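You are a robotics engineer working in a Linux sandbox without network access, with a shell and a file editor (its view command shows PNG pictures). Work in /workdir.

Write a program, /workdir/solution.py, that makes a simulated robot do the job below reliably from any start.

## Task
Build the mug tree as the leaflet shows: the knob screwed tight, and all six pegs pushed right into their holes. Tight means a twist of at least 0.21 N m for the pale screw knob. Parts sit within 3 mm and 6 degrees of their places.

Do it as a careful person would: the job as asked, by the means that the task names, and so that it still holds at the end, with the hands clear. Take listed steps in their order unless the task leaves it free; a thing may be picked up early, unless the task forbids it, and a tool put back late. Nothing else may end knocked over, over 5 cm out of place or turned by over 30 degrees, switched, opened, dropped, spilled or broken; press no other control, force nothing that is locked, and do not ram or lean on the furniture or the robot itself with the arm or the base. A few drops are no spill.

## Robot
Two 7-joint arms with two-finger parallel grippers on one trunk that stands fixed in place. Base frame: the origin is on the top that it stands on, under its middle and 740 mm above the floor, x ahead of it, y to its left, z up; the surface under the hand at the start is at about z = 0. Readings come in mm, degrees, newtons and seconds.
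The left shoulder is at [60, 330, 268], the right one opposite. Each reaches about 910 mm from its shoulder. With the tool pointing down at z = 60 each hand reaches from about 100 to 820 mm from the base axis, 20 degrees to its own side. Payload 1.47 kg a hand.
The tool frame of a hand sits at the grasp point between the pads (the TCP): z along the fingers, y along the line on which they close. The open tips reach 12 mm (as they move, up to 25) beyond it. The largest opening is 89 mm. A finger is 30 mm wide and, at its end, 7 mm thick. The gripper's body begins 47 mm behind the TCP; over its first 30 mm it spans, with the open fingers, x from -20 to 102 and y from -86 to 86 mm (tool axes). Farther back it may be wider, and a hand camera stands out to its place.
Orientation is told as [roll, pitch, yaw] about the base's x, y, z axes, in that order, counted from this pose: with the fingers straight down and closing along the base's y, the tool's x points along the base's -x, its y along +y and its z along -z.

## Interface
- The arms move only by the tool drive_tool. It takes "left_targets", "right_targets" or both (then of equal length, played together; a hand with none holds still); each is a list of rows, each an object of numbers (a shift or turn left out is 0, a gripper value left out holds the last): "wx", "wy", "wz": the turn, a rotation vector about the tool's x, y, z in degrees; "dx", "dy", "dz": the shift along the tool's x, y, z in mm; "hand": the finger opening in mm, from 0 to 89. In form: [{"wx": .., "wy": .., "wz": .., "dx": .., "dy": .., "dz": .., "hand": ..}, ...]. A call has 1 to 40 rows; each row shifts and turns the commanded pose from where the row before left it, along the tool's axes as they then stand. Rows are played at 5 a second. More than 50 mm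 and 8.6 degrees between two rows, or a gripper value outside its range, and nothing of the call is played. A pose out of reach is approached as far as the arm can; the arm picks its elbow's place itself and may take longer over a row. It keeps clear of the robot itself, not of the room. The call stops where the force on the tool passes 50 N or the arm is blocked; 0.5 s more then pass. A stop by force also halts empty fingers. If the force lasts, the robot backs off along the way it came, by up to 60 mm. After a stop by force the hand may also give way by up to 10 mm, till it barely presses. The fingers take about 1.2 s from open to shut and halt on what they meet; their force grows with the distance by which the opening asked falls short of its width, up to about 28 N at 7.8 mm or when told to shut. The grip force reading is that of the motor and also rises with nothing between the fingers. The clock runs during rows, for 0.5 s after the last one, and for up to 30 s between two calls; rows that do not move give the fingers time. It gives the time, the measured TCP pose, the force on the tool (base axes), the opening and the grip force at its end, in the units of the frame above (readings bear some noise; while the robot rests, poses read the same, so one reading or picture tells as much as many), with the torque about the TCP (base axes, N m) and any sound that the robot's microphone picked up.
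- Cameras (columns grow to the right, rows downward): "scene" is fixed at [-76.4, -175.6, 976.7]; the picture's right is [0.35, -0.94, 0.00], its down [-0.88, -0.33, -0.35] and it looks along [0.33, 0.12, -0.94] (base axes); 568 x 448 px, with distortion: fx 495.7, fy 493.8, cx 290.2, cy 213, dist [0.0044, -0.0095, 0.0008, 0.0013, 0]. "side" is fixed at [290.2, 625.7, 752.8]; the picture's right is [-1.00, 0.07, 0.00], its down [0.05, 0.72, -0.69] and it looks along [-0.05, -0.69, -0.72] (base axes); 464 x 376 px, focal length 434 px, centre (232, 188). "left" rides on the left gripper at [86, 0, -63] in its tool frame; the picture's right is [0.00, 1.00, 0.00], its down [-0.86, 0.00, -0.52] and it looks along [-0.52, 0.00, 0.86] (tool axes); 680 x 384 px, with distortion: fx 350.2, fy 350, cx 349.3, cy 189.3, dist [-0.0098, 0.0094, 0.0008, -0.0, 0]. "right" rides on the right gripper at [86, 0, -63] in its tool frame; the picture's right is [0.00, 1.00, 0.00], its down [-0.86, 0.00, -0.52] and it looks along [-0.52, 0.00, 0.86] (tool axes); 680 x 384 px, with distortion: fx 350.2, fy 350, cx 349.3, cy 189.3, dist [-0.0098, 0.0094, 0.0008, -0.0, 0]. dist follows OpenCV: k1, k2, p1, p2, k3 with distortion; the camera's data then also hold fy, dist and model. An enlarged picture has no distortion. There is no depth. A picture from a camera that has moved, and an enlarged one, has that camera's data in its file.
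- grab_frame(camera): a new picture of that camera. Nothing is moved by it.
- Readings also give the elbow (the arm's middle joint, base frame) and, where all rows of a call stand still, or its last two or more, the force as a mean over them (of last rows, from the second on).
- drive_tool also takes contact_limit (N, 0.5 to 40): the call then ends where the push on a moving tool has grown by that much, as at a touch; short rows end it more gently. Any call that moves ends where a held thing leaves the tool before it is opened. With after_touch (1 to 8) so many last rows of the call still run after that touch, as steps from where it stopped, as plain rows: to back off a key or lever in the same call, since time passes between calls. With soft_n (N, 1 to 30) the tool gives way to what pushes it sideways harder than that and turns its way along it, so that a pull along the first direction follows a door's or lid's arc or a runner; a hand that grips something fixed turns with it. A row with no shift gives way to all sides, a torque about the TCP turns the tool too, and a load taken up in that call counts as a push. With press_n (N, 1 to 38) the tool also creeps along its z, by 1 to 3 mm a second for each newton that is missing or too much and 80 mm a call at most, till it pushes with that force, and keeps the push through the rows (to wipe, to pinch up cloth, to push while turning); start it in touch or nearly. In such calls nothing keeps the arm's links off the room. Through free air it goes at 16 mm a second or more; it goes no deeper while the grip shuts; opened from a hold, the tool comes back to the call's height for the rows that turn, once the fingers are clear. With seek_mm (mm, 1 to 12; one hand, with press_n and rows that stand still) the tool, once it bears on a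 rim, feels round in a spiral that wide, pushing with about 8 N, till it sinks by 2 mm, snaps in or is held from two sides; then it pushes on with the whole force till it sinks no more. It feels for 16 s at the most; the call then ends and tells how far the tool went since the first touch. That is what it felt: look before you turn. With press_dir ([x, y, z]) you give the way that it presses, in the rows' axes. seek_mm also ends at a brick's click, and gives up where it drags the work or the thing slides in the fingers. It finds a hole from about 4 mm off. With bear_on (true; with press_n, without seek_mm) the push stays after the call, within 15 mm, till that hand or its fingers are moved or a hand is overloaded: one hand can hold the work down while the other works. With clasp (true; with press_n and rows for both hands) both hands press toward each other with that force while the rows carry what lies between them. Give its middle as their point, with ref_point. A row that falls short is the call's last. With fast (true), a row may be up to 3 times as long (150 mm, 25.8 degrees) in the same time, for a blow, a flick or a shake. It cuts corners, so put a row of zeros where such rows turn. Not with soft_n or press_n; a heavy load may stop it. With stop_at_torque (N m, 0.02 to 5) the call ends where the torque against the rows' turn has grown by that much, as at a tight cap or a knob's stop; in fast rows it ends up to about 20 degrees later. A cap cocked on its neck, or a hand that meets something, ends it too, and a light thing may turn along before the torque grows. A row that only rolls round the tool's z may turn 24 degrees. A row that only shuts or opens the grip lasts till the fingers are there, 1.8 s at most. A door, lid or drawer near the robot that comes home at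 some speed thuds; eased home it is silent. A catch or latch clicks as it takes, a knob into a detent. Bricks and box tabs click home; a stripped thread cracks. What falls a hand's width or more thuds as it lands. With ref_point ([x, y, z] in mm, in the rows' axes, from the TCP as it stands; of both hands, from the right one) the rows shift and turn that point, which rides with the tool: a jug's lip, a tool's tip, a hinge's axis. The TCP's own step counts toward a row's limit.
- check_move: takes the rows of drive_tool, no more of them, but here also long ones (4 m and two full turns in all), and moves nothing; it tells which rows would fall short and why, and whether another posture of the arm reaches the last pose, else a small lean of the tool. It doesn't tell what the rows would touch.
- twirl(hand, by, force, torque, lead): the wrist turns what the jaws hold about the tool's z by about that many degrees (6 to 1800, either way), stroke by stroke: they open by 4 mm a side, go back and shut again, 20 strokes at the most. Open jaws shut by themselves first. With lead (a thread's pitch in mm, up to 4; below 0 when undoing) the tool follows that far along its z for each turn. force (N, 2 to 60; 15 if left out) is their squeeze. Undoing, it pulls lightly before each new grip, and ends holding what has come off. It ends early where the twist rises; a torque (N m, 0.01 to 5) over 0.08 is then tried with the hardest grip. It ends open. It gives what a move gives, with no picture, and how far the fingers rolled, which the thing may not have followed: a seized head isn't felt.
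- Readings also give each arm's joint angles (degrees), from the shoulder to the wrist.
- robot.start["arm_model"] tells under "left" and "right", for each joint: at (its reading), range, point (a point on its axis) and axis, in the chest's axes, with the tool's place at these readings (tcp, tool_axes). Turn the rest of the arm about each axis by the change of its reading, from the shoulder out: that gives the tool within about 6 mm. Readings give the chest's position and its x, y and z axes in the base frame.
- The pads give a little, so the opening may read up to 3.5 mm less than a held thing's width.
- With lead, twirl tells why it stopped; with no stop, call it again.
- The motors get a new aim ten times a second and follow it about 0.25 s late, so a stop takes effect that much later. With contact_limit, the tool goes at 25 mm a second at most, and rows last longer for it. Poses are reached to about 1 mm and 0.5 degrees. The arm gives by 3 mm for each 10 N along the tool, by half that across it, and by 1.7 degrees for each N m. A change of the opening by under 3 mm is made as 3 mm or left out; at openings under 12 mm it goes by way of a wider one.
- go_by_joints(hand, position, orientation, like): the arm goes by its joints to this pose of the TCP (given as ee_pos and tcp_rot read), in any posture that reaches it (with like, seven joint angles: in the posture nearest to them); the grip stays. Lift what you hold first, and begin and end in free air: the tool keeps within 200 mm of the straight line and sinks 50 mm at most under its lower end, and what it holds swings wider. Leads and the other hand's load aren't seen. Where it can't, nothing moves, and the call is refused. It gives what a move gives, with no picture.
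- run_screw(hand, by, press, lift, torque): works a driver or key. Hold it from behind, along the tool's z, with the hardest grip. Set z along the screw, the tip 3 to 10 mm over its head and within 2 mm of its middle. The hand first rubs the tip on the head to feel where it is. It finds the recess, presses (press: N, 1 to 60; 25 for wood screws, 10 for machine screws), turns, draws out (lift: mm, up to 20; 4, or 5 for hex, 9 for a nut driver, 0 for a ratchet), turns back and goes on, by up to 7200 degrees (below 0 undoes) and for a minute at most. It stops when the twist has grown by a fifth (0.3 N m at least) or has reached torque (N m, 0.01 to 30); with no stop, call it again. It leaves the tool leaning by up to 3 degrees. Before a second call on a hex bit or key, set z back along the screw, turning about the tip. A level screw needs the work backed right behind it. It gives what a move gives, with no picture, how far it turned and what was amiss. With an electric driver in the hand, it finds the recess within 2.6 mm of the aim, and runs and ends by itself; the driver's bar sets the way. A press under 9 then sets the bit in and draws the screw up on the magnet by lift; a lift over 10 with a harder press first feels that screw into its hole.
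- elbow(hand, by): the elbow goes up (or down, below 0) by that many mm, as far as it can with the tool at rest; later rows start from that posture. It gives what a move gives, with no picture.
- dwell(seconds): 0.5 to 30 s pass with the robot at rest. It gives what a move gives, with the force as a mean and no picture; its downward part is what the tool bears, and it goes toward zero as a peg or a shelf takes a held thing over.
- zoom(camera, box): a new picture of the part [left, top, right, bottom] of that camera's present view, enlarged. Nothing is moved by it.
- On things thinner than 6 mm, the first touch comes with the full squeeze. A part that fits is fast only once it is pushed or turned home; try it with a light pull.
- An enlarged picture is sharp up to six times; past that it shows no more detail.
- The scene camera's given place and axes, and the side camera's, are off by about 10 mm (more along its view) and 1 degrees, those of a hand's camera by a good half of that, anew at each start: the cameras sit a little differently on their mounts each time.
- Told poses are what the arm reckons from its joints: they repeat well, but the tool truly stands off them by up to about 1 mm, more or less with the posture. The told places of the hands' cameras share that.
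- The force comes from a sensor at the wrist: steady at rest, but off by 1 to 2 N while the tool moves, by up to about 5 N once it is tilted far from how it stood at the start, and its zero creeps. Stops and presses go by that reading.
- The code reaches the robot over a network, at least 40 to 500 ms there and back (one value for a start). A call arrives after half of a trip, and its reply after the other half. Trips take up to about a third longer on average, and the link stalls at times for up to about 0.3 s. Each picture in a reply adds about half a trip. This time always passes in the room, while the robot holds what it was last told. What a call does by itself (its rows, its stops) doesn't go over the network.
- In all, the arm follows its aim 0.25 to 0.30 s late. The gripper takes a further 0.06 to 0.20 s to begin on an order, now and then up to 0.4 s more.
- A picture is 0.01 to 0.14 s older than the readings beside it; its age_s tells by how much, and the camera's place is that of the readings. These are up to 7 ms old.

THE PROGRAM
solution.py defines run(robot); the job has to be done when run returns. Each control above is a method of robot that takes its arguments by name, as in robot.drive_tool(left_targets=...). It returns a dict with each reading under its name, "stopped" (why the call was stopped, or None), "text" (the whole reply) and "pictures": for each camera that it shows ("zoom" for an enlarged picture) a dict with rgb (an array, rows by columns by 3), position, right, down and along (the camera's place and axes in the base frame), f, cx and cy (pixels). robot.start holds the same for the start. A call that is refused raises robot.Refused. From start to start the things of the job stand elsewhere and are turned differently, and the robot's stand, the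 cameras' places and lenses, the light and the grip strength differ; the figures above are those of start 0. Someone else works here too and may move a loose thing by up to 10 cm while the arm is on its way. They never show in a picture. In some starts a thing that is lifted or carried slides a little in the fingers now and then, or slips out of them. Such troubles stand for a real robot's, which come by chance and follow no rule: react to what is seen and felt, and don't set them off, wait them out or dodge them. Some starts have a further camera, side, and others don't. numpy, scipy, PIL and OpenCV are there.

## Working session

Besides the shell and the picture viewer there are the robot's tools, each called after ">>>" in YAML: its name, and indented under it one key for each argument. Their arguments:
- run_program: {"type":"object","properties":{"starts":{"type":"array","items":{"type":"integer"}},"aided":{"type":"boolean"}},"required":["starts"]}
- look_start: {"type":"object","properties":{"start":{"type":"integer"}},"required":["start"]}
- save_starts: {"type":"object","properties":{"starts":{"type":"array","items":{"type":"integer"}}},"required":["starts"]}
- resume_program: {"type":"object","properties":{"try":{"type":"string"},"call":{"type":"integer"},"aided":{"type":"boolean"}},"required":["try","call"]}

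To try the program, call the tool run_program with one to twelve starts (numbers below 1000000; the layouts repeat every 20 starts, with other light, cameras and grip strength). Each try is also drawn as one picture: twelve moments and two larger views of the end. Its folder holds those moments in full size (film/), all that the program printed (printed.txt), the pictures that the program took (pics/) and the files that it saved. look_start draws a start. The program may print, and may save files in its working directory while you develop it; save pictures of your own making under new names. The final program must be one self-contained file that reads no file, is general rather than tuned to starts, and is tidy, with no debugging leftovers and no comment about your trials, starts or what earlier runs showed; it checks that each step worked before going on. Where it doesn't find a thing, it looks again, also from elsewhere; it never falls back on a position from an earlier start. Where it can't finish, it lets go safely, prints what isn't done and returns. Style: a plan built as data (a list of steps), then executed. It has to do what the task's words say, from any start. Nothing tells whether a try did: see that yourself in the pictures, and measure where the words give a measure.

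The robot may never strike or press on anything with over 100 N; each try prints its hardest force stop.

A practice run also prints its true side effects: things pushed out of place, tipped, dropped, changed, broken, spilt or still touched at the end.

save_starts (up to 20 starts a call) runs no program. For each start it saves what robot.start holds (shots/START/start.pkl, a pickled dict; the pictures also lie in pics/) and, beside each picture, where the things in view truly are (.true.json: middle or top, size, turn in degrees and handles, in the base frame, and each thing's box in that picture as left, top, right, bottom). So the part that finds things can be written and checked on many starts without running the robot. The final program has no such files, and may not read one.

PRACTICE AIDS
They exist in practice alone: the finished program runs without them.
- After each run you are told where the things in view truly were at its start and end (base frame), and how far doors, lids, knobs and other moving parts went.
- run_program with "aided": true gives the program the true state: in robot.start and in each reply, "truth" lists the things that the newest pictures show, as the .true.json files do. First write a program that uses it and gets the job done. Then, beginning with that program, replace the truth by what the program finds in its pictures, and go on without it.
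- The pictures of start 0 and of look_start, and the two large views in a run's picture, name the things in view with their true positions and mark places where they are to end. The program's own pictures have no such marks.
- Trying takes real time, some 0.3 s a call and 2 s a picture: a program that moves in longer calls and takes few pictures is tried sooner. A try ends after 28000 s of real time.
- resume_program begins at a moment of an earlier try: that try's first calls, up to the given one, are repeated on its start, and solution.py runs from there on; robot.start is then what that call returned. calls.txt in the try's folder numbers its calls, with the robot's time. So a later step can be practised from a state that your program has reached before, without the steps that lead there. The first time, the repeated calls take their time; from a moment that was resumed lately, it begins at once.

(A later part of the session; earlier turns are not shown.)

```bash
cd /workdir; cat src/40_bench.py src/50_hands.py
```

```text
# ---------------------------------------------------------------- what stands where

KIT = {HUB: 2, SPACER: 1, COLLAR: 1, KNOB: 1, PEG: 6}
UNSEEN_TABLE = (280.0, 0.0, 520.0, 0.0, 285.0)
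SWEEP_RADIUS, SWEEP_TOP = 112.0, 470.0  # the room that a hand needs to turn the knob


class Camera:
    """A hand's camera, with its true place on the hand and the tones in which it shows the table."""

    def __init__(self, arm):
        self.arm, self.rig = arm, arm.rig
        self.mount, self.table = pose(CAMERA_PLACE, CAMERA_AXES), None

    def look(self, point=None, size=None):
        """A new view; with a point, an enlarged one that shows `size` mm round it from top to bottom."""
        arm = self.arm
        frame = arm.pose @ self.mount
        if point is None:
            picture = self.rig.call("grab_frame", camera=arm.side)["pictures"][arm.side]
        else:
            lens = self.rig.robot.start["pictures"][arm.side]
            whole, local = np.array(lens["rgb"].shape[1::-1]), apply(inverse(frame), point)
            half = whole / 2 * np.clip(size * lens["f"] / local[2] / whole[1], 1 / 6, 0.99)
            middle = np.clip(local[:2] / local[2] * lens["f"] + [lens["cx"], lens["cy"]], half, whole - half)
            box = np.r_[middle - half, middle + half].round().astype(int).tolist()
            picture = self.rig.call("zoom", camera=arm.side, box=box)["pictures"]["zoom"]
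        return View(picture, frame, self.table, arm.pose, arm.opening, self.rig.other(arm).balls())

    def calibrate(self, views):
        """Works out the camera's place and the table's tones from its first views, and puts those views right."""
        mount, agreement = camera_mount(views)
        if agreement < 0.4:
            raise Trouble(f"the {self.arm.side} camera does not show its fingers clearly")
        self.mount = mount
        for view in views:
            view.frame = view.tool @ mount
        self.table = table_tones(views)
        for view in views:
            view.table = self.table


class Bench:
    """What is known about the things on the table."""

    def __init__(self, rig):
        self.rig = rig
        self.leaflet = self.wall = self.foot = self.rod = None
        self.stack, self.pegs, self.loose, self.bystanders = [], [], [], []
        self.sockets, self.mirages = [], []
        self.overviews = self.start_views()
        self.place_scenery(self.overviews)

    @property
    def tree(self):
        return [self.foot, self.rod, *self.stack, *self.pegs] if self.foot else []

    @property
    def hubs(self):
        return [part for part in self.stack if part.shape is HUB]

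    def move_tree(self, motion):
        for part in self.tree:
            part.frame = motion @ part.frame

    def obstacles(self, arm=None, without=()):
        """All that is in the way of this arm; without an arm, the robot's arms are left out."""
        found = Obstacles(TRUNK + [(x, y, 35, 0, BLOCK_TOP) for x, y, _ in self.sockets], [], self.leaflet, self.wall)
        if self.foot is None:
            found.cylinders.append(UNSEEN_TABLE)
        for thing in [*self.tree, *self.loose, *self.bystanders]:
            if thing not in without:
                found.cylinders += thing.cylinders() if thing.upright else []
                found.balls += [] if thing.upright else list(thing.balls())
        if arm:
            other = self.rig.other(arm)
            found.balls += list(other.balls())
            if other.duty == "screwing":
                found.cylinders.append((*self.foot.place[:2], SWEEP_RADIUS, 330, SWEEP_TOP))
        return found

    def start_views(self):
        """The pictures of the start that show enough of the table to tell its tones."""
        views = []
        for name, picture in self.rig.robot.start["pictures"].items():
            own = [(arm.pose, arm.opening) for arm in self.rig.arms if arm.side == name] or [(None, None)]
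            arms = np.concatenate([arm.balls() for arm in self.rig.arms if arm.side != name])
            view = View(picture, told_frame(picture), None, *own[0], arms)
            view.table = table_tones([view])
            if view.table is not None:
                views.append(view)
        return views

    def place_scenery(self, views):
        """Finds the leaflet and the wall, and leaves the leaflet's pictures of the parts out of these views."""
        leaflet = find_leaflet(views)
        self.leaflet = self.leaflet if leaflet is None else leaflet
        for view in views if self.leaflet is not None else ():
            view.paint(view.clear, apply(self.leaflet, LEAFLET_FACE), 0.0)
        self.wall = find_wall(views) or self.wall

    def wanted(self):
        """How many of each shape should be loose on the table."""
        used = [*self.stack, *self.pegs, *[arm.load for arm in self.rig.arms if arm.load]]
        return {shape: count - sum(part.shape is shape for part in used) for shape, count in KIT.items()}

    def missing(self):
        return [shape for shape, count in self.wanted().items() if sum(t.shape is shape for t in self.loose) < count]

    def places(self, step):
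        """Where a loose thing might rest."""
        places = grid(*WORK_AREA, step)
        solid = Obstacles(TRUNK + [(*arm.linkage.shoulder[:2], 55, 0, 99) for arm in self.rig.arms], wall=self.wall)
        solid.cylinders += [(*place[:2], 12, 0, 99) for place in self.mirages]
        solid.cylinders += [tier for thing in [self.foot, *self.bystanders] for tier in thing.cylinders()]
        return places[solid.gap(np.c_[places + UP * 10, np.zeros(len(places))]) > 4]

    def take_stock(self, views, may_lie):
        """Finds everything anew in views from above. What none of them shows is taken to be where it was."""
        self.place_scenery(self.overviews + views)
        self.overviews = []
        self.place_foot(views)
        self.bystanders = find_mallet(views, self.places(8)) or self.bystanders
        for view, part in itertools.product(views, self.stack + self.pegs):
            view.paint(view.clear, apply(part.frame, part.shape.rings().reshape(-1, 3)), 0.0)
        unseen = [thing for thing in self.loose if not any(view.shows(thing.middle) for view in views)]
        wanted = {shape: count - sum(t.shape is shape for t in unseen) for shape, count in self.wanted().items()}
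        self.loose = unseen + find_parts(views, {s: n for s, n in wanted.items() if n > 0}, self.places(4), may_lie)
        for thing in self.loose:
            if thing.shape is HUB and thing.upright:
                thing.frame = hole_yaw(views, thing)[0].frame
        standing_pegs = [thing.place for thing in self.loose if socket(thing)]
        self.sockets = standing_pegs + [old for old in self.sockets if all(norm(old - new) > 8 for new in standing_pegs)]

    def place_foot(self, views):
        foot = find_foot(views)
        if foot and self.foot:
            self.move_tree(pose(foot.place - self.foot.place))
        elif foot:
            self.foot, self.rod = foot, Thing(ROD, foot.frame)
        elif self.foot is None:
            raise Lost("the foot is not to be seen")

    def confirm(self, view, thing, reach):
        """Measures a loose thing in a close view. Returns the motion from where it was thought to be."""
        others = [other for other in [*self.loose, *self.tree] if other is not thing]
        found, agreement = settle([view], thing, reach, others)
        if agreement < 0.4 or presence(view, found) < 0.25:
            raise Lost(f"the {thing.shape.name} is not where it was")
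        motion, thing.frame = found.frame @ inverse(thing.frame), found.frame
        return motion

    def measure_tree(self, views, parts, reach, hiding=()):
        """Moves the tree to where these views show these parts of it."""
        others = [part for part in self.tree if part not in parts]
        found = fit(views, parts, (reach, reach, 1, 0, 0, 0), None, [*others, *hiding], reach, holes=False)
        if found.agreement < 0.4 or found.count < 20:
            raise Lost("the tree is not where it was")
        self.move_tree(pose(found.motion[:3, 3] * [1, 1, 0]))

    def measure_hub(self, view, hub, shift, turn, hiding=()):
        """A hub on the rod as a view from its side shows it; it may be off by about this shift and this turn."""
        others = [*[part for part in self.tree if part not in (hub, self.rod)], *hiding]
        found = fit([view], [hub], (shift, shift, 2, 0, 0, 0), None, others, shift, holes=False)
        if found.agreement < 0.4:
            raise Lost("a hub is not where it should be")
        return measure_holes(view, hub.moved(found.motion), turn, others)

    def free_spots(self, near, count=5):
        """Places of bare table in both arms' reach that have room round them, the nearest first."""
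        places = grid((170, -220), (470, 260), 20)
        room = self.obstacles().gap(np.c_[places + UP * 30, np.zeros(len(places))])
        costs = norm(places - near) / 3 + np.abs(places[:, 1]) / 3 + 3 * np.maximum(110 - room, 0)
        spots = []
        for k in np.argsort(costs):
            if room[k] > 48 and len(spots) < count and all(norm(places[k] - spot) > 70 for spot in spots):
                spots.append(places[k])
        return spots


# ---------------------------------------------------------------- going, looking, taking

HOVER = 95.0
STATIONS = [(400, 230, 165, 20.0), (310, 130, 90, 55.0), (310, 350, 90, WIDE_OPEN)]  # x, y, yaw, opening; left arm
STATION_HEIGHT = 410.0


@dataclass
class Grip:
    """How a part is taken: where on its axis, how far the fingertips go past that point, and at what lean."""
    height: float
    depth: float
    width: float
    opening: float
    lean: float

    def at(self, thing, yaw, lean=None):
        """The tool's pose. Close to the table, it grips nearer to the fingers' low corner and less deep."""
        lean = self.lean if lean is None else lean
        point = apply(thing.frame, UP * self.height)
        room = (point[2] if thing.upright else thing.shape.radius) - 2.5
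        sin, cos = abs(np.sin(np.radians(lean))), np.cos(np.radians(lean))
        aside = np.clip(15 - (room - 6 * cos) / (sin + 1e-6), 0, 8) if lean else 0.0
        depth = min(self.depth, (room - (15 - aside) * sin) / cos)
        return pose_with([aside * np.sign(lean), 0, fingertip_reach(self.width) - depth], point, attitude(yaw, lean))

    def poses(self, thing, leans):
        yaws = np.arange(0, 360, 15) if thing.upright else bearing(thing.axis) + np.array([0, 180])
        return [self.at(thing, yaw, lean) for lean in leans for yaw in yaws]


GRIPS = {HUB: Grip(28, 11, 57.6, 82, 35), SPACER: Grip(28, 11, 35.5, 60, 35), COLLAR: Grip(10, 7, 35.6, 60, 0),
         KNOB: Grip(25, 13, 30.8, 55, 0), PEG: Grip(49, 7, 14.0, 30, 0)}


def picking(grasp):
    return [backed(grasp, HOVER), grasp, shifted(grasp, UP * 90)]


def withdrawn(T):
    """Where a hand goes once it has let go: straight up if it points down, else mostly outward."""
    outward = -T[:3, 2] * [1, 1, 0]
    return shifted(T, UP * 90 if norm(outward) < 0.3 else unit(outward) * 105 + UP * 25)


class Hands:
    """What the two arms can do with loose things."""

    def __init__(self, robot):
        self.rig = Rig(robot)
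        self.bench = Bench(self.rig)
        self.cameras = {arm: Camera(arm) for arm in self.rig.arms}

    @property
    def free_arms(self):
        return [arm for arm in self.rig.arms if arm.duty in (None, "parked") and not arm.load]

    def carrier(self, shape):
        return next((arm for arm in self.rig.arms if arm.load and arm.load.shape is shape), None)

    def travel(self, arm, choices, opening=None):
        """Takes the arm to the first pose of the best manoeuvre. Returns that one's index, or None if none works."""
        for route in Planner(arm, self.bench, opening, arm.load).routes(choices)[:8]:
            if arm.can_follow(np.concatenate([route.path, route.work])):
                arm.duty = None
                steps = np.clip(np.minimum(route.gaps, np.roll(route.gaps, -1)), 20, ROW_SHIFT)
                stopped = arm.follow(resample(arm.aim, route.path, steps), opening)
                if stopped:
                    raise Lost(f"the {arm.side} arm was stopped on its way")
                if not arm.is_at(route.path[-1], 8):
                    raise Trouble(f"the {arm.side} arm fell short")
                return route.choice
        return None

    def go(self, arm, choices, opening=None):
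        """As travel, but with the other arm out of the way, and by way of its own parking place if need be."""
        self.park(self.rig.other(arm))
        choice = self.travel(arm, choices, opening)
        if choice is None and arm.duty is None:
            self.park(arm)
            choice = self.travel(arm, choices, opening)
        if choice is None:
            raise Trouble(f"the {arm.side} arm finds no way")
        return choice

    def park(self, arm):
        """Takes an arm that has no duty up and out to its own side."""
        if arm.duty is None:
            side = np.sign(arm.linkage.shoulder[1])
            poses = [[pose([x, side * y, STATION_HEIGHT], attitude(side * yaw))] * 2
                     for x, y in ((320, 430), (300, 360), (220, 520)) for yaw in range(-270, -89, 45)]
            if self.travel(arm, Choices(poses, costs=np.repeat([0, 3, 3], 5))) is not None:
                arm.duty = "parked"

    def views_from_above(self, arm, shift):
        """Views of the arm's half of the table, each at another opening of the fingers."""
        side, views = np.sign(arm.linkage.shoulder[1]), []
        changes = np.array(list(itertools.product((0, -50), (0, 50), (0, -20, 20))))
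        for x, y, yaw, opening in STATIONS:
            poses = [[pose([x + dx + shift[0], side * (y + dy + shift[1]), STATION_HEIGHT],
                           attitude(side * (yaw + turn + shift[2]), -15))] * 2 for dx, dy, turn in changes]
            self.park(self.rig.other(arm))
            if self.travel(arm, Choices(poses, costs=np.abs(changes) @ [0.1, 0.1, 0.2]), opening) is not None:
                views.append(self.cameras[arm].look())
        if self.cameras[arm].table is None:
            self.cameras[arm].calibrate(views)
        return views

    def survey(self, may_lie=tuple(KIT)):
        """Looks the table over with each free hand, from further places for as long as a part is missing."""
        views = []
        for shift in ((0, 0, 0), (70, 60, -40), (-70, -20, 40)):
            for arm in self.free_arms:
                views += self.views_from_above(arm, shift)
            if views:
                self.bench.take_stock(views, may_lie)
            if not self.bench.missing():
                return
            may_lie = tuple(KIT)

    def choose_grasp(self, things, arms, leans, onward):
        """The arm, the thing and the grasp from which one of the choices `onward(arm, load)` is best reached."""
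        options = []
        for thing in things:
            grip = GRIPS[thing.shape]
            grasps = grip.poses(thing, leans)
            for arm in arms:
                alone, tried, found = self.rig.other(arm).duty is None, set(), 0
                choices = Choices([picking(grasp) for grasp in grasps], [thing])
                for route in Planner(arm, self.bench, grip.opening).routes(choices, alone):
                    if route.choice not in tried and found < 3:
                        tried.add(route.choice)
                        load = thing.moved(inverse(grasps[route.choice]))
                        planner = Planner(arm, self.bench, grip.width, load, (route.work[-1], route.joints))
                        for best in planner.routes(onward(arm, load), alone, [thing])[:1]:
                            options.append((route.cost + best.cost, arm, thing, grasps[route.choice]))
                            found += 1
            if options and min(option[0] for option in options) < 20:
                break
        return min(options, key=lambda option: option[0])[1:] if options else None

    def take(self, arm, thing, grasp):
        """Looks at the thing from near, takes it and lifts it."""
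        grip, camera = GRIPS[thing.shape], self.cameras[arm]
        self.go(arm, Choices([picking(grasp)], [thing]), grip.opening)
        grasp = self.bench.confirm(camera.look(), thing, 9) @ grasp
        arm.steer(backed(grasp, 62))
        blocked = arm.steer(backed(grasp, 10), contact_limit=5) or arm.steer(grasp, 5, contact_limit=5)
        try:
            if blocked and not arm.is_at(grasp):
                raise Lost(f"something is in the way to the {thing.shape.name}")
            self.bench.confirm(camera.look(), thing, 4)
            if abs(arm.set_fingers(0) - grip.width) > 4:
                raise Lost(f"the fingers did not close on the {thing.shape.name}")
        except Lost:
            arm.release(grip.opening)
            arm.move(backed(arm.aim, HOVER))
            raise
        load = thing.moved(inverse(arm.pose))
        arm.load = load.moved(pose([0, -load.middle[1], 0]))
        self.bench.loose.remove(thing)
        arm.move(shifted(arm.aim, UP * 30), 10)
        arm.move(shifted(arm.aim, UP * 60))

    def fetch(self, shape, arms, onward):
        """Returns the arm that holds a part of this shape, ready for the choices `onward(arm, load)`."""
        for _ in range(3):
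            if self.carrier(shape):
                return self.carrier(shape)
            things = sorted((thing for thing in self.bench.loose if thing.shape is shape),
                            key=lambda thing: norm(thing.place - self.bench.foot.place))
            if not things:
                raise Lost(f"no {shape.name} is to be seen")
            standing_up = [thing for thing in things if thing.upright]
            chosen = self.choose_grasp(standing_up, arms, [GRIPS[shape].lean], onward)
            if shape is PEG:
                chosen = chosen or self.choose_grasp(things, arms, [0, 20, -20], onward)
            if chosen:
                self.take(*chosen)
            else:
                self.stand_within_reach(things)
        raise Trouble(f"the {shape.name} cannot be taken as it must be")

    def stand_within_reach(self, things):
        """Sets one of these things upright on a free spot in front of the robot."""
        leans = [0, 25, -25] if things[0].upright else [25, 15, -60, -70]
        spots = self.bench.free_spots(things[0].middle)
        chosen = self.choose_grasp(things[:1], self.free_arms, leans, lambda _, load: self.settings(load, spots))
        if not chosen:
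            raise Trouble(f"the {things[0].shape.name} is out of reach")
        self.take(*chosen)
        self.set_down(chosen[0], spots)

    @staticmethod
    def settings(load, spots):
        """Ways to stand a load on any of these spots."""
        ends = [upright(spot, yaw) @ inverse(load.frame) for spot in spots for yaw in range(0, 360, 30)]
        return Choices([[shifted(end, UP * 50), end, backed(end, 70)] for end in ends],
                       costs=np.repeat(0.7 * np.arange(len(spots)), 12))

    def set_down(self, arm, spots):
        choices = self.settings(arm.load, spots)
        base = choices.manoeuvres[self.go(arm, choices)][1] @ arm.load.frame
        self.measure_load(arm, [self.cameras[arm].look()])
        end = base @ inverse(arm.load.frame)
        arm.steer(shifted(end, UP * 15))
        arm.steer(shifted(end, -UP * 4), 4, contact_limit=3)
        thing = Thing(arm.load.shape, upright(arm.carried.place * [1, 1, 0], arm.carried.yaw))
        arm.release(GRIPS[thing.shape].opening)
        arm.move(backed(arm.aim, 70))
        self.bench.loose.append(thing)

    def measure_load(self, arm, views):
        """Sees how the load sits in the fingers, since it may have slid."""
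        views = [view.in_tool_frame() for view in views]
        pivot = pose(apply(arm.load.frame, UP * GRIPS[arm.load.shape].height))
        found = fit(views, [arm.load], (1.5, 0.3, 1.5, 0.4, 1.5, 0.4), pivot, reach=3, holes=False)
        arm.load = arm.load.moved(found.motion)
```

```bash
cd /workdir; cat src/60_tree.py src/70_plan.py
```

```text
# ---------------------------------------------------------------- building

SEATS = {"lower hub": 98.0, "spacer": 148.0, "upper hub": 200.0, "collar": 250.0, "knob": 270.0}
THREAD_START, PITCH = 279.5, 1.25
TIGHT, AMPLY_TIGHT = 0.235, 0.31  # N m
PEG_DEPTH = 23.3
HOLD_FORCE, FOOT_FORCE, PEG_FORCE = 12.0, 20.0, 26.0
TURN_STROKE = 60.0


def peg_frame(hub_frame, angle, depth, roll=0.0):
    """A peg whose end is this deep in a hub's hole; with no roll, its x points down and out."""
    mouth, axis = hole(0.0)
    return hub_frame @ upright(0, angle) @ pose(mouth - depth * axis, rotation([0, 90 - HOLE_RISE, 0])) @ upright(0, roll)


def facing_camera(load):
    """The same load in a frame that has its x on the camera's side."""
    return Thing(load.shape, load.frame @ upright(0, bearing(CAMERA_PLACE @ load.frame[:3, :3])))


class Builder(Hands):
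    """The steps of the leaflet. Each may be called again after trouble, and then goes on from where things are."""

    def __init__(self, robot):
        super().__init__(robot)
        self.half_in = None
        self.filled = {}

    def bearing_to(self, arm):
        return bearing(arm.linkage.shoulder - self.bench.foot.place)

    # ---- parts on the rod

    def threadings(self, load, seat, yaws, costs=None):
        """Ways to look at the rod from two sides, to slide a load down it and to withdraw."""
        manoeuvres = []
        for yaw in yaws:
            above, seated = (upright(self.bench.foot.place + UP * z, yaw) @ inverse(load.frame)
                             for z in (ROD.height + 25, seat))
            manoeuvres.append([above @ pose([0, 40, 0]), above @ pose([0, -40, 0]), above, seated, withdrawn(seated)])
        return Choices(manoeuvres, self.bench.tree, costs)

    def thread(self, arm, seat, choices):
        """Brings the arm's load over the rod and lowers it to its seat."""
        bench, camera = self.bench, self.cameras[arm]
        _, aside, above, *_ = choices.manoeuvres[self.go(arm, choices)]
        yaw = arm.load.moved(above).yaw
        views = [camera.look()]
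        arm.move(aside)
        views.append(camera.look())
        self.measure_load(arm, views)
        if arm.load.shape is HUB:
            arm.load = measure_holes(views[1].in_tool_frame(), arm.load, 24)
        bench.measure_tree(views, [bench.rod, *bench.stack[-1:]], 9)
        for height in (22, 11, 4):
            arm.steer(upright(bench.foot.place + UP * (ROD.height + height), yaw) @ inverse(arm.load.frame))
        for _ in range(4):
            arm.move(shifted(arm.aim, UP * (seat - 4 - arm.carried.place[2])), 10, contact_limit=5)
            if arm.carried.place[2] < seat + 2.5:
                return
        arm.move(shifted(arm.aim, UP * (ROD.height + 25 - arm.carried.place[2])), 10)
        raise Trouble(f"the {arm.load.shape.name} does not go down the rod")

    def stack(self, shape, seat):
        """Slides a part down the rod; a second hub with its holes between those of the first."""
        bench = self.bench
        second_hub = shape is HUB and bench.hubs
        yaws = bench.hubs[0].yaw + np.array([60, 180, 300]) if second_hub else np.arange(0, 360, 20)
        arm = self.fetch(shape, self.free_arms, lambda _, load: self.threadings(load, seat, yaws))
        self.thread(arm, seat, self.threadings(arm.load, seat, yaws))
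        part = Thing(shape, upright(bench.foot.place + UP * seat, arm.carried.yaw))
        arm.release(GRIPS[shape].opening)
        arm.move(withdrawn(arm.aim), 25)
        view = self.cameras[arm].look(part.middle, 130)
        found = fit([view], [part], (2, 2, 2, 0, 0, 0), None, bench.tree, 3, holes=False)
        if found.agreement < 0.4 or presence(view, part) < 0.25:
            raise Lost(f"the {shape.name} is not on its seat")
        bench.stack.append(part)
        if shape is HUB:
            part.frame = upright(part.place, bench.measure_hub(view, part, 2, 20).yaw)
        if second_hub:
            self.stagger_hubs(arm)

    def stagger_hubs(self, arm):
        """Turns the upper hub till its holes lie midway between those of the lower one."""
        bench, grip = self.bench, GRIPS[HUB]
        for _ in range(3):
            for hub in bench.hubs:
                seen = bench.measure_hub(self.cameras[arm].look(hub.middle, 85), hub, 3, 12)
                hub.frame = upright(hub.place, seen.yaw)
            lower, upper = bench.hubs
            error = wrap(upper.yaw - lower.yaw - 60, 120)
            if abs(error) < 1.2:
                return
            grasp = grip.at(upper, bearing(arm.aim[:3, 2]))
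            arm.steer(backed(grasp, 15))
            arm.steer(grasp, contact_limit=5)
            arm.set_fingers(0)
            turn = turned(rotation(-UP * error), upper.place)
            lifted = shifted(arm.aim, UP * 2.5)
            arm.follow(np.array([lifted, lifted, turn @ lifted, turn @ lifted, turn @ shifted(arm.aim, UP * 0.5)]))
            upper.frame = turn @ upper.frame
            arm.release(grip.opening)
            arm.move(withdrawn(arm.aim), 25)

    # ---- the knob

    def start_knob(self):
        """Sets the knob on the rod's end and gives it the first turn."""
        def choices(arm, load):
            yaws = np.arange(0, 360, 20)
            cameras = yaws + bearing(CAMERA_PLACE @ load.frame[:3, :3])
            return self.threadings(load, THREAD_START, yaws, 0.08 * ((self.bearing_to(arm) - cameras) % 360))

        arm = self.fetch(KNOB, self.free_arms, choices)
        self.thread(arm, THREAD_START, choices(arm, arm.load))
        place, start = arm.carried.place, arm.aim
        angles = np.arange(0, arm.roll_room(1), ROW_TURN)
        arm.follow(np.array([shifted(turned(rotation(-UP * a), place) @ start, -UP * (2 + PITCH * a / 360))
                             for a in angles]), pushing=True)
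        arm.move(shifted(arm.aim, UP * 5), 2, pushing=True)
        pull = -arm.rest()[2]
        arm.move(shifted(arm.aim, -UP * 3), 2, pushing=True)
        pull += arm.rest()[2]
        if pull < 2:
            arm.move(shifted(arm.aim, UP * 25), 10)
            raise Trouble("the knob has not caught its thread")
        height = THREAD_START - PITCH * angles[-1] / 360
        self.bench.stack.append(Thing(KNOB, upright(self.bench.foot.place + UP * height)))
        arm.release(GRIPS[KNOB].opening)
        arm.duty = "screwing"

    def arm_on(self, duty):
        return next((arm for arm in self.rig.arms if arm.duty == duty), None)

    def over_knob(self, arm):
        """Sees where the knob is, and returns the grasp of it that keeps the hand's turn."""
        knob = self.bench.stack[-1]
        self.bench.measure_tree([self.cameras[arm].look(knob.middle, 120)], self.bench.stack[-3:], 8)
        return GRIPS[KNOB].at(knob, bearing(-arm.aim[:3, 0]))

    def reach_for_knob(self, arm, duty):
        """Brings the open fingers round the knob, with the camera on the side away from the other arm."""
        knob, yaws = self.bench.stack[-1], np.arange(0, 360, 15)
        grasps = [GRIPS[KNOB].at(knob, yaw) for yaw in yaws]
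        manoeuvres = [[backed(grasp, 65), grasp, grasp @ upright(0, -TURN_STROKE), grasp] for grasp in grasps]
        costs = 0.25 * np.maximum(np.abs(wrap(yaws - self.bearing_to(self.rig.other(arm)))) - 50, 0)
        self.go(arm, Choices(manoeuvres, [self.bench.rod, *self.bench.stack[-2:]], costs), GRIPS[KNOB].opening)
        grasp = self.over_knob(arm)
        arm.steer(backed(grasp, 42))
        if arm.steer(grasp, contact_limit=5) and not arm.is_at(grasp):
            arm.move(backed(arm.aim, 65))
            raise Lost("something is in the way to the knob")
        arm.duty = duty

    def press_foot(self, arm):
        """Holds the foot down with an open finger on each side of its stem."""
        foot, corner = self.bench.foot, [15, 0, fingertip_reach(WIDE_OPEN)]
        presses = [pose_with(corner, foot.place + heading(side) * 40 + UP * 20, attitude(side + 180, 35))
                   for side in range(0, 360, 15)]
        manoeuvres = [[backed(shifted(press, UP * 12), 70), shifted(press, UP * 12), press] for press in presses]
        _, above, press = manoeuvres[self.go(arm, Choices(manoeuvres, [foot]), WIDE_OPEN)]
        arm.steer(above, contact_limit=5)
        touched = arm.steer(shifted(press, -UP * 6), 4, contact_limit=4)
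        arm.duty = "pressing"
        if not touched or not arm.is_at(press, 7):
            self.stand_off(arm)
            raise Lost("the foot is not under the fingers")
        arm.bear_down(FOOT_FORCE)

    def stand_off(self, arm):
        """Ends the arm's duty at the tree and takes it off."""
        if arm.duty == "pressing":
            arm.move(shifted(arm.aim, UP * 18), 10)
        elif arm.duty in ("screwing", "holding"):
            arm.set_fingers(GRIPS[KNOB].opening)
        else:
            return
        arm.duty = None
        arm.move(backed(arm.aim, 70))

    def tighten_knob(self):
        """Runs the knob down stroke by stroke while the other hand holds the foot, and twists it tight."""
        knob, arm = self.bench.stack[-1], self.arm_on("screwing")
        if arm is None:
            arm = min(self.free_arms, key=lambda arm: norm(arm.linkage.shoulder - knob.place))
            self.reach_for_knob(arm, "screwing")
        arm.steer(self.over_knob(arm))
        self.press_foot(self.rig.other(arm))
        for _ in range(16):
            arm.roll(-arm.roll_room(-1), 44)
            room = arm.roll_room(1)
            met_seat = arm.roll(room, 0, lead=PITCH, stop_at_torque=0.12)
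            knob.frame = shifted(knob.frame, -UP * PITCH * (room - arm.roll_room(1)) / 360)
            if met_seat and knob.place[2] < SEATS["knob"] + 2 and self.twist(arm) >= TIGHT:
                knob.frame = upright(self.bench.foot.place + UP * SEATS["knob"])
                self.stand_off(arm)
                self.stand_off(self.rig.other(arm))
                return
        raise Trouble("the knob does not get tight")

    @staticmethod
    def twist(arm):
        """Takes a new grip and turns by little steps till the twist is ample or the pads slip. Returns the twist."""
        arm.roll(-min(90, arm.roll_room(-1)), 44)
        arm.rest()
        zero, most = arm.twist, 0.0
        for _ in range(9):
            arm.roll(5, 0, 2.5)
            arm.rest()
            most = max(most, arm.twist - zero)
            if most > AMPLY_TIGHT:
                break
        return most

    # ---- pegs

    def insertions(self, load, hub_frames, angles, costs):
        """Ways to bring a peg into any of these holes."""
        load = facing_camera(load)
        rolls = np.array([0, -20, 20, -45, 45, -90, 90] if load.axis[2] < -0.8 else np.arange(-180, 180, 20))
        manoeuvres = [[peg_frame(frame, angle, depth, roll) @ inverse(load.frame) for depth in (-42, 12, -70)]
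                      for frame, angle in zip(hub_frames, angles) for roll in rolls]
        return Choices(manoeuvres, self.bench.stack[:-1], np.add.outer(costs, np.abs(rolls) / 8).ravel())

    def present_hole(self, arm, hub, load):
        """Has the other hand turn the tree till a free hole of this hub is in the arm's reach, and hold it."""
        bench, holder = self.bench, self.rig.other(arm)
        fresh = holder.duty != "holding"
        if fresh:
            self.reach_for_knob(holder, "holding")
        options = [(angle, turn) for angle in HOLE_BEARINGS if angle not in self.filled.get(hub, ())
                   for turn in (0, *range(20, 300, 20)) if abs(wrap(hub.yaw + angle - turn - self.bearing_to(arm))) < 80]
        angles, turns = np.array(options).T
        choices = self.insertions(load, [hub.frame @ upright(0, -turn) for turn in turns], angles, 2 * (turns > 0) + turns / 30)
        routes = Planner(arm, bench, GRIPS[PEG].width, load).routes(choices, away=bench.pegs)
        if not routes:
            raise Trouble("no hole can be reached")
        angle, turn = options[routes[0].choice * len(options) // len(choices.manoeuvres)]
        if turn or fresh:
            self.turn_tree(holder, turn)
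        return angle

    def turn_tree(self, arm, angle):
        """Turns the tree on the table by its knob, the way that tightens it, and then holds it down."""
        bench, other = self.bench, self.rig.other(arm)
        if Obstacles([(*bench.foot.place[:2], SWEEP_RADIUS, 110, SWEEP_TOP)]).gap(other.balls()).min() < 5:
            self.park(other)
        arm.set_fingers(GRIPS[KNOB].opening)
        arm.steer(self.over_knob(arm))
        strokes = int(np.ceil(angle / TURN_STROKE))
        for _ in range(strokes):
            arm.roll(-angle / strokes, 46)
            arm.roll(angle / strokes, 0, 8)
        bench.move_tree(turned(rotation(-UP * angle), bench.foot.place))
        if abs(arm.set_fingers(0) - GRIPS[KNOB].width) > 4:
            raise Lost("the knob is not in the fingers")
        arm.bear_down(HOLD_FORCE)

    def sight_hole(self, arm, hub, angle, shift, turn, hiding=()):
        """The hub's frame as this hand's camera sees it. The tree is taken to have moved with it."""
        view = self.cameras[arm].look(apply(hub.frame, heading(angle) * 15 + UP * 25), 80)
        seen = self.bench.measure_hub(view, hub, shift, turn, hiding)
        self.bench.move_tree(upright(seen.place * [1, 1, 0], seen.yaw) @ inverse(upright(hub.place * [1, 1, 0], hub.yaw)))
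        return seen.frame

    def set_peg(self, hub):
        """Takes a peg and pushes it as far into a hole as the fingers' grip allows."""
        bench, arm = self.bench, self.carrier(PEG)
        if arm is None:
            pegs = [thing for thing in bench.loose if thing.shape is PEG]
            if not pegs:
                raise Lost("no peg is to be seen")
            arm = min(self.free_arms, key=lambda arm: norm(arm.linkage.shoulder - pegs[0].place))
            model = Thing(PEG, np.eye(4))
            angle = self.present_hole(arm, hub, model.moved(inverse(GRIPS[PEG].at(model, 0))))
            self.fetch(PEG, [arm], lambda _, load: self.insertions(load, [hub.frame], [angle], [0]))
        else:
            angle = self.present_hole(arm, hub, arm.load)
        arm.load = facing_camera(arm.load)
        choices = self.insertions(arm.load, [hub.frame], [angle], [0])
        start = choices.manoeuvres[self.go(arm, choices)][0] @ arm.load.frame
        roll = bearing((inverse(peg_frame(hub.frame, angle, 0)) @ start)[:3, 0])
        for depth, shift, turn in ((-20, 8, 20), (-12, 2, 3)):
            self.measure_load(arm, [self.cameras[arm].look(apply(arm.carried.frame, UP * 22), 50)])
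            seen = self.sight_hole(arm, hub, angle, shift, turn, [arm.carried])
            aimed = shifted(seen, UP * 0.8)
            arm.steer(peg_frame(aimed, angle, depth, roll) @ inverse(arm.load.frame), 10)
        arm.steer(peg_frame(aimed, angle, -7, roll) @ inverse(arm.load.frame))
        depth = self.push_in(arm, peg_frame(seen, angle, 0))
        self.half_in = Thing(PEG, peg_frame(hub.frame, angle, depth)), angle
        bench.pegs.append(self.half_in[0])
        arm.release(GRIPS[PEG].opening)
        arm.move(backed(arm.aim, 75), 20)

    def push_in(self, arm, mouth):
        """Pushes the peg in the fingers into the hole that has this frame. Returns how deep it went."""
        axis = mouth[:3, 2]
        for _ in range(2):
            depth = (mouth[:3, 3] - arm.carried.place) @ axis
            arm.move(shifted(arm.aim, -axis * (PEG_DEPTH - depth)), 3, contact_limit=14)
            depth = (mouth[:3, 3] - arm.carried.place) @ axis
            if depth > 12:
                return depth
        arm.move(shifted(arm.aim, axis * (42 + depth)), 10)
        raise Trouble("the peg does not go into its hole")

    def push_home(self, hub):
        """Presses on the head of the peg that is half in with the shut fingertips."""
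        (peg, angle), bench = self.half_in, self.bench
        arm = self.free_arms[0]
        tips = pose([0, 0, PEG.height + fingertip_reach(0)], np.diag([1.0, -1.0, -1.0]))
        rolls = np.array([0, -20, 20, -45, 45, -90, 90])
        manoeuvres = [[peg_frame(hub.frame, angle, depth, roll) @ tips for depth in (-8, PEG_DEPTH, -55)] for roll in rolls]
        start = manoeuvres[self.go(arm, Choices(manoeuvres, [peg], np.abs(rolls) / 8), 0)][0]
        axis = -start[:3, 2]
        arm.steer(shifted(start, -axis * (8 + PEG_DEPTH + 3)), 3, contact_limit=4)
        touch = arm.aim
        arm.move(arm.strained(touch, -axis * PEG_FORCE), 1.5, pushing=True)
        arm.rest()
        arm.move(touch, 3, pushing=True)
        arm.move(shifted(arm.aim, axis * 78), 25)
        peg.frame = peg_frame(hub.frame, angle, PEG_DEPTH)

    def fit_peg(self, level):
        hub = self.bench.hubs[level]
        if self.half_in is None:
            self.set_peg(hub)
        self.push_home(hub)
        self.filled.setdefault(hub, []).append(self.half_in[1])
        self.half_in = None

    # ---- trouble and the end

    def recover(self, trouble):
        """Gets ready to try a step again."""
        for arm in self.rig.arms:
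            self.stand_off(arm)
        if isinstance(trouble, Lost):
            self.survey()

    def withdraw(self):
        """Lets go of the tree, sets down what is still held, and takes both hands away."""
        for arm in self.rig.arms:
            self.stand_off(arm)
        for arm in self.rig.arms:
            if arm.load:
                self.set_down(arm, self.bench.free_spots(arm.carried.middle))
            self.park(arm)


# ---------------------------------------------------------------- the plan

TRIES = 6
PLAN = [
    ("find the parts", Builder.survey, [(KNOB,)]),
    ("lower hub onto the rod", Builder.stack, [HUB, SEATS["lower hub"]]),
    ("long spacer onto the rod", Builder.stack, [SPACER, SEATS["spacer"]]),
    ("upper hub onto the rod, its holes between the lower ones", Builder.stack, [HUB, SEATS["upper hub"]]),
    ("short collar onto the rod", Builder.stack, [COLLAR, SEATS["collar"]]),
    ("knob onto its thread", Builder.start_knob, []),
    ("knob tight", Builder.tighten_knob, []),
    *[(f"lower peg {number}", Builder.fit_peg, [0]) for number in (1, 2, 3)],
    *[(f"upper peg {number}", Builder.fit_peg, [1]) for number in (1, 2, 3)],
    ("hands clear", Builder.withdraw, []),
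]


def carry_out(builder, name, action, arguments):
    """Does one step, trying again after trouble. Returns whether it is done."""
    trouble = None
    for _ in range(TRIES):
        try:
            if trouble:
                builder.recover(trouble)
            action(builder, *arguments)
            return True
        except Trouble as new_trouble:
            trouble = new_trouble
            print(f"{name}: {trouble}")
    return False


def run(robot):
    builder = Builder(robot)
    for number, step in enumerate(PLAN):
        if not carry_out(builder, *step):
            carry_out(builder, *PLAN[-1])
            print("Not done:", "; ".join(name for name, _, _ in PLAN[number:-1]) or step[0])
            return
    print("The mug tree is built.")
```

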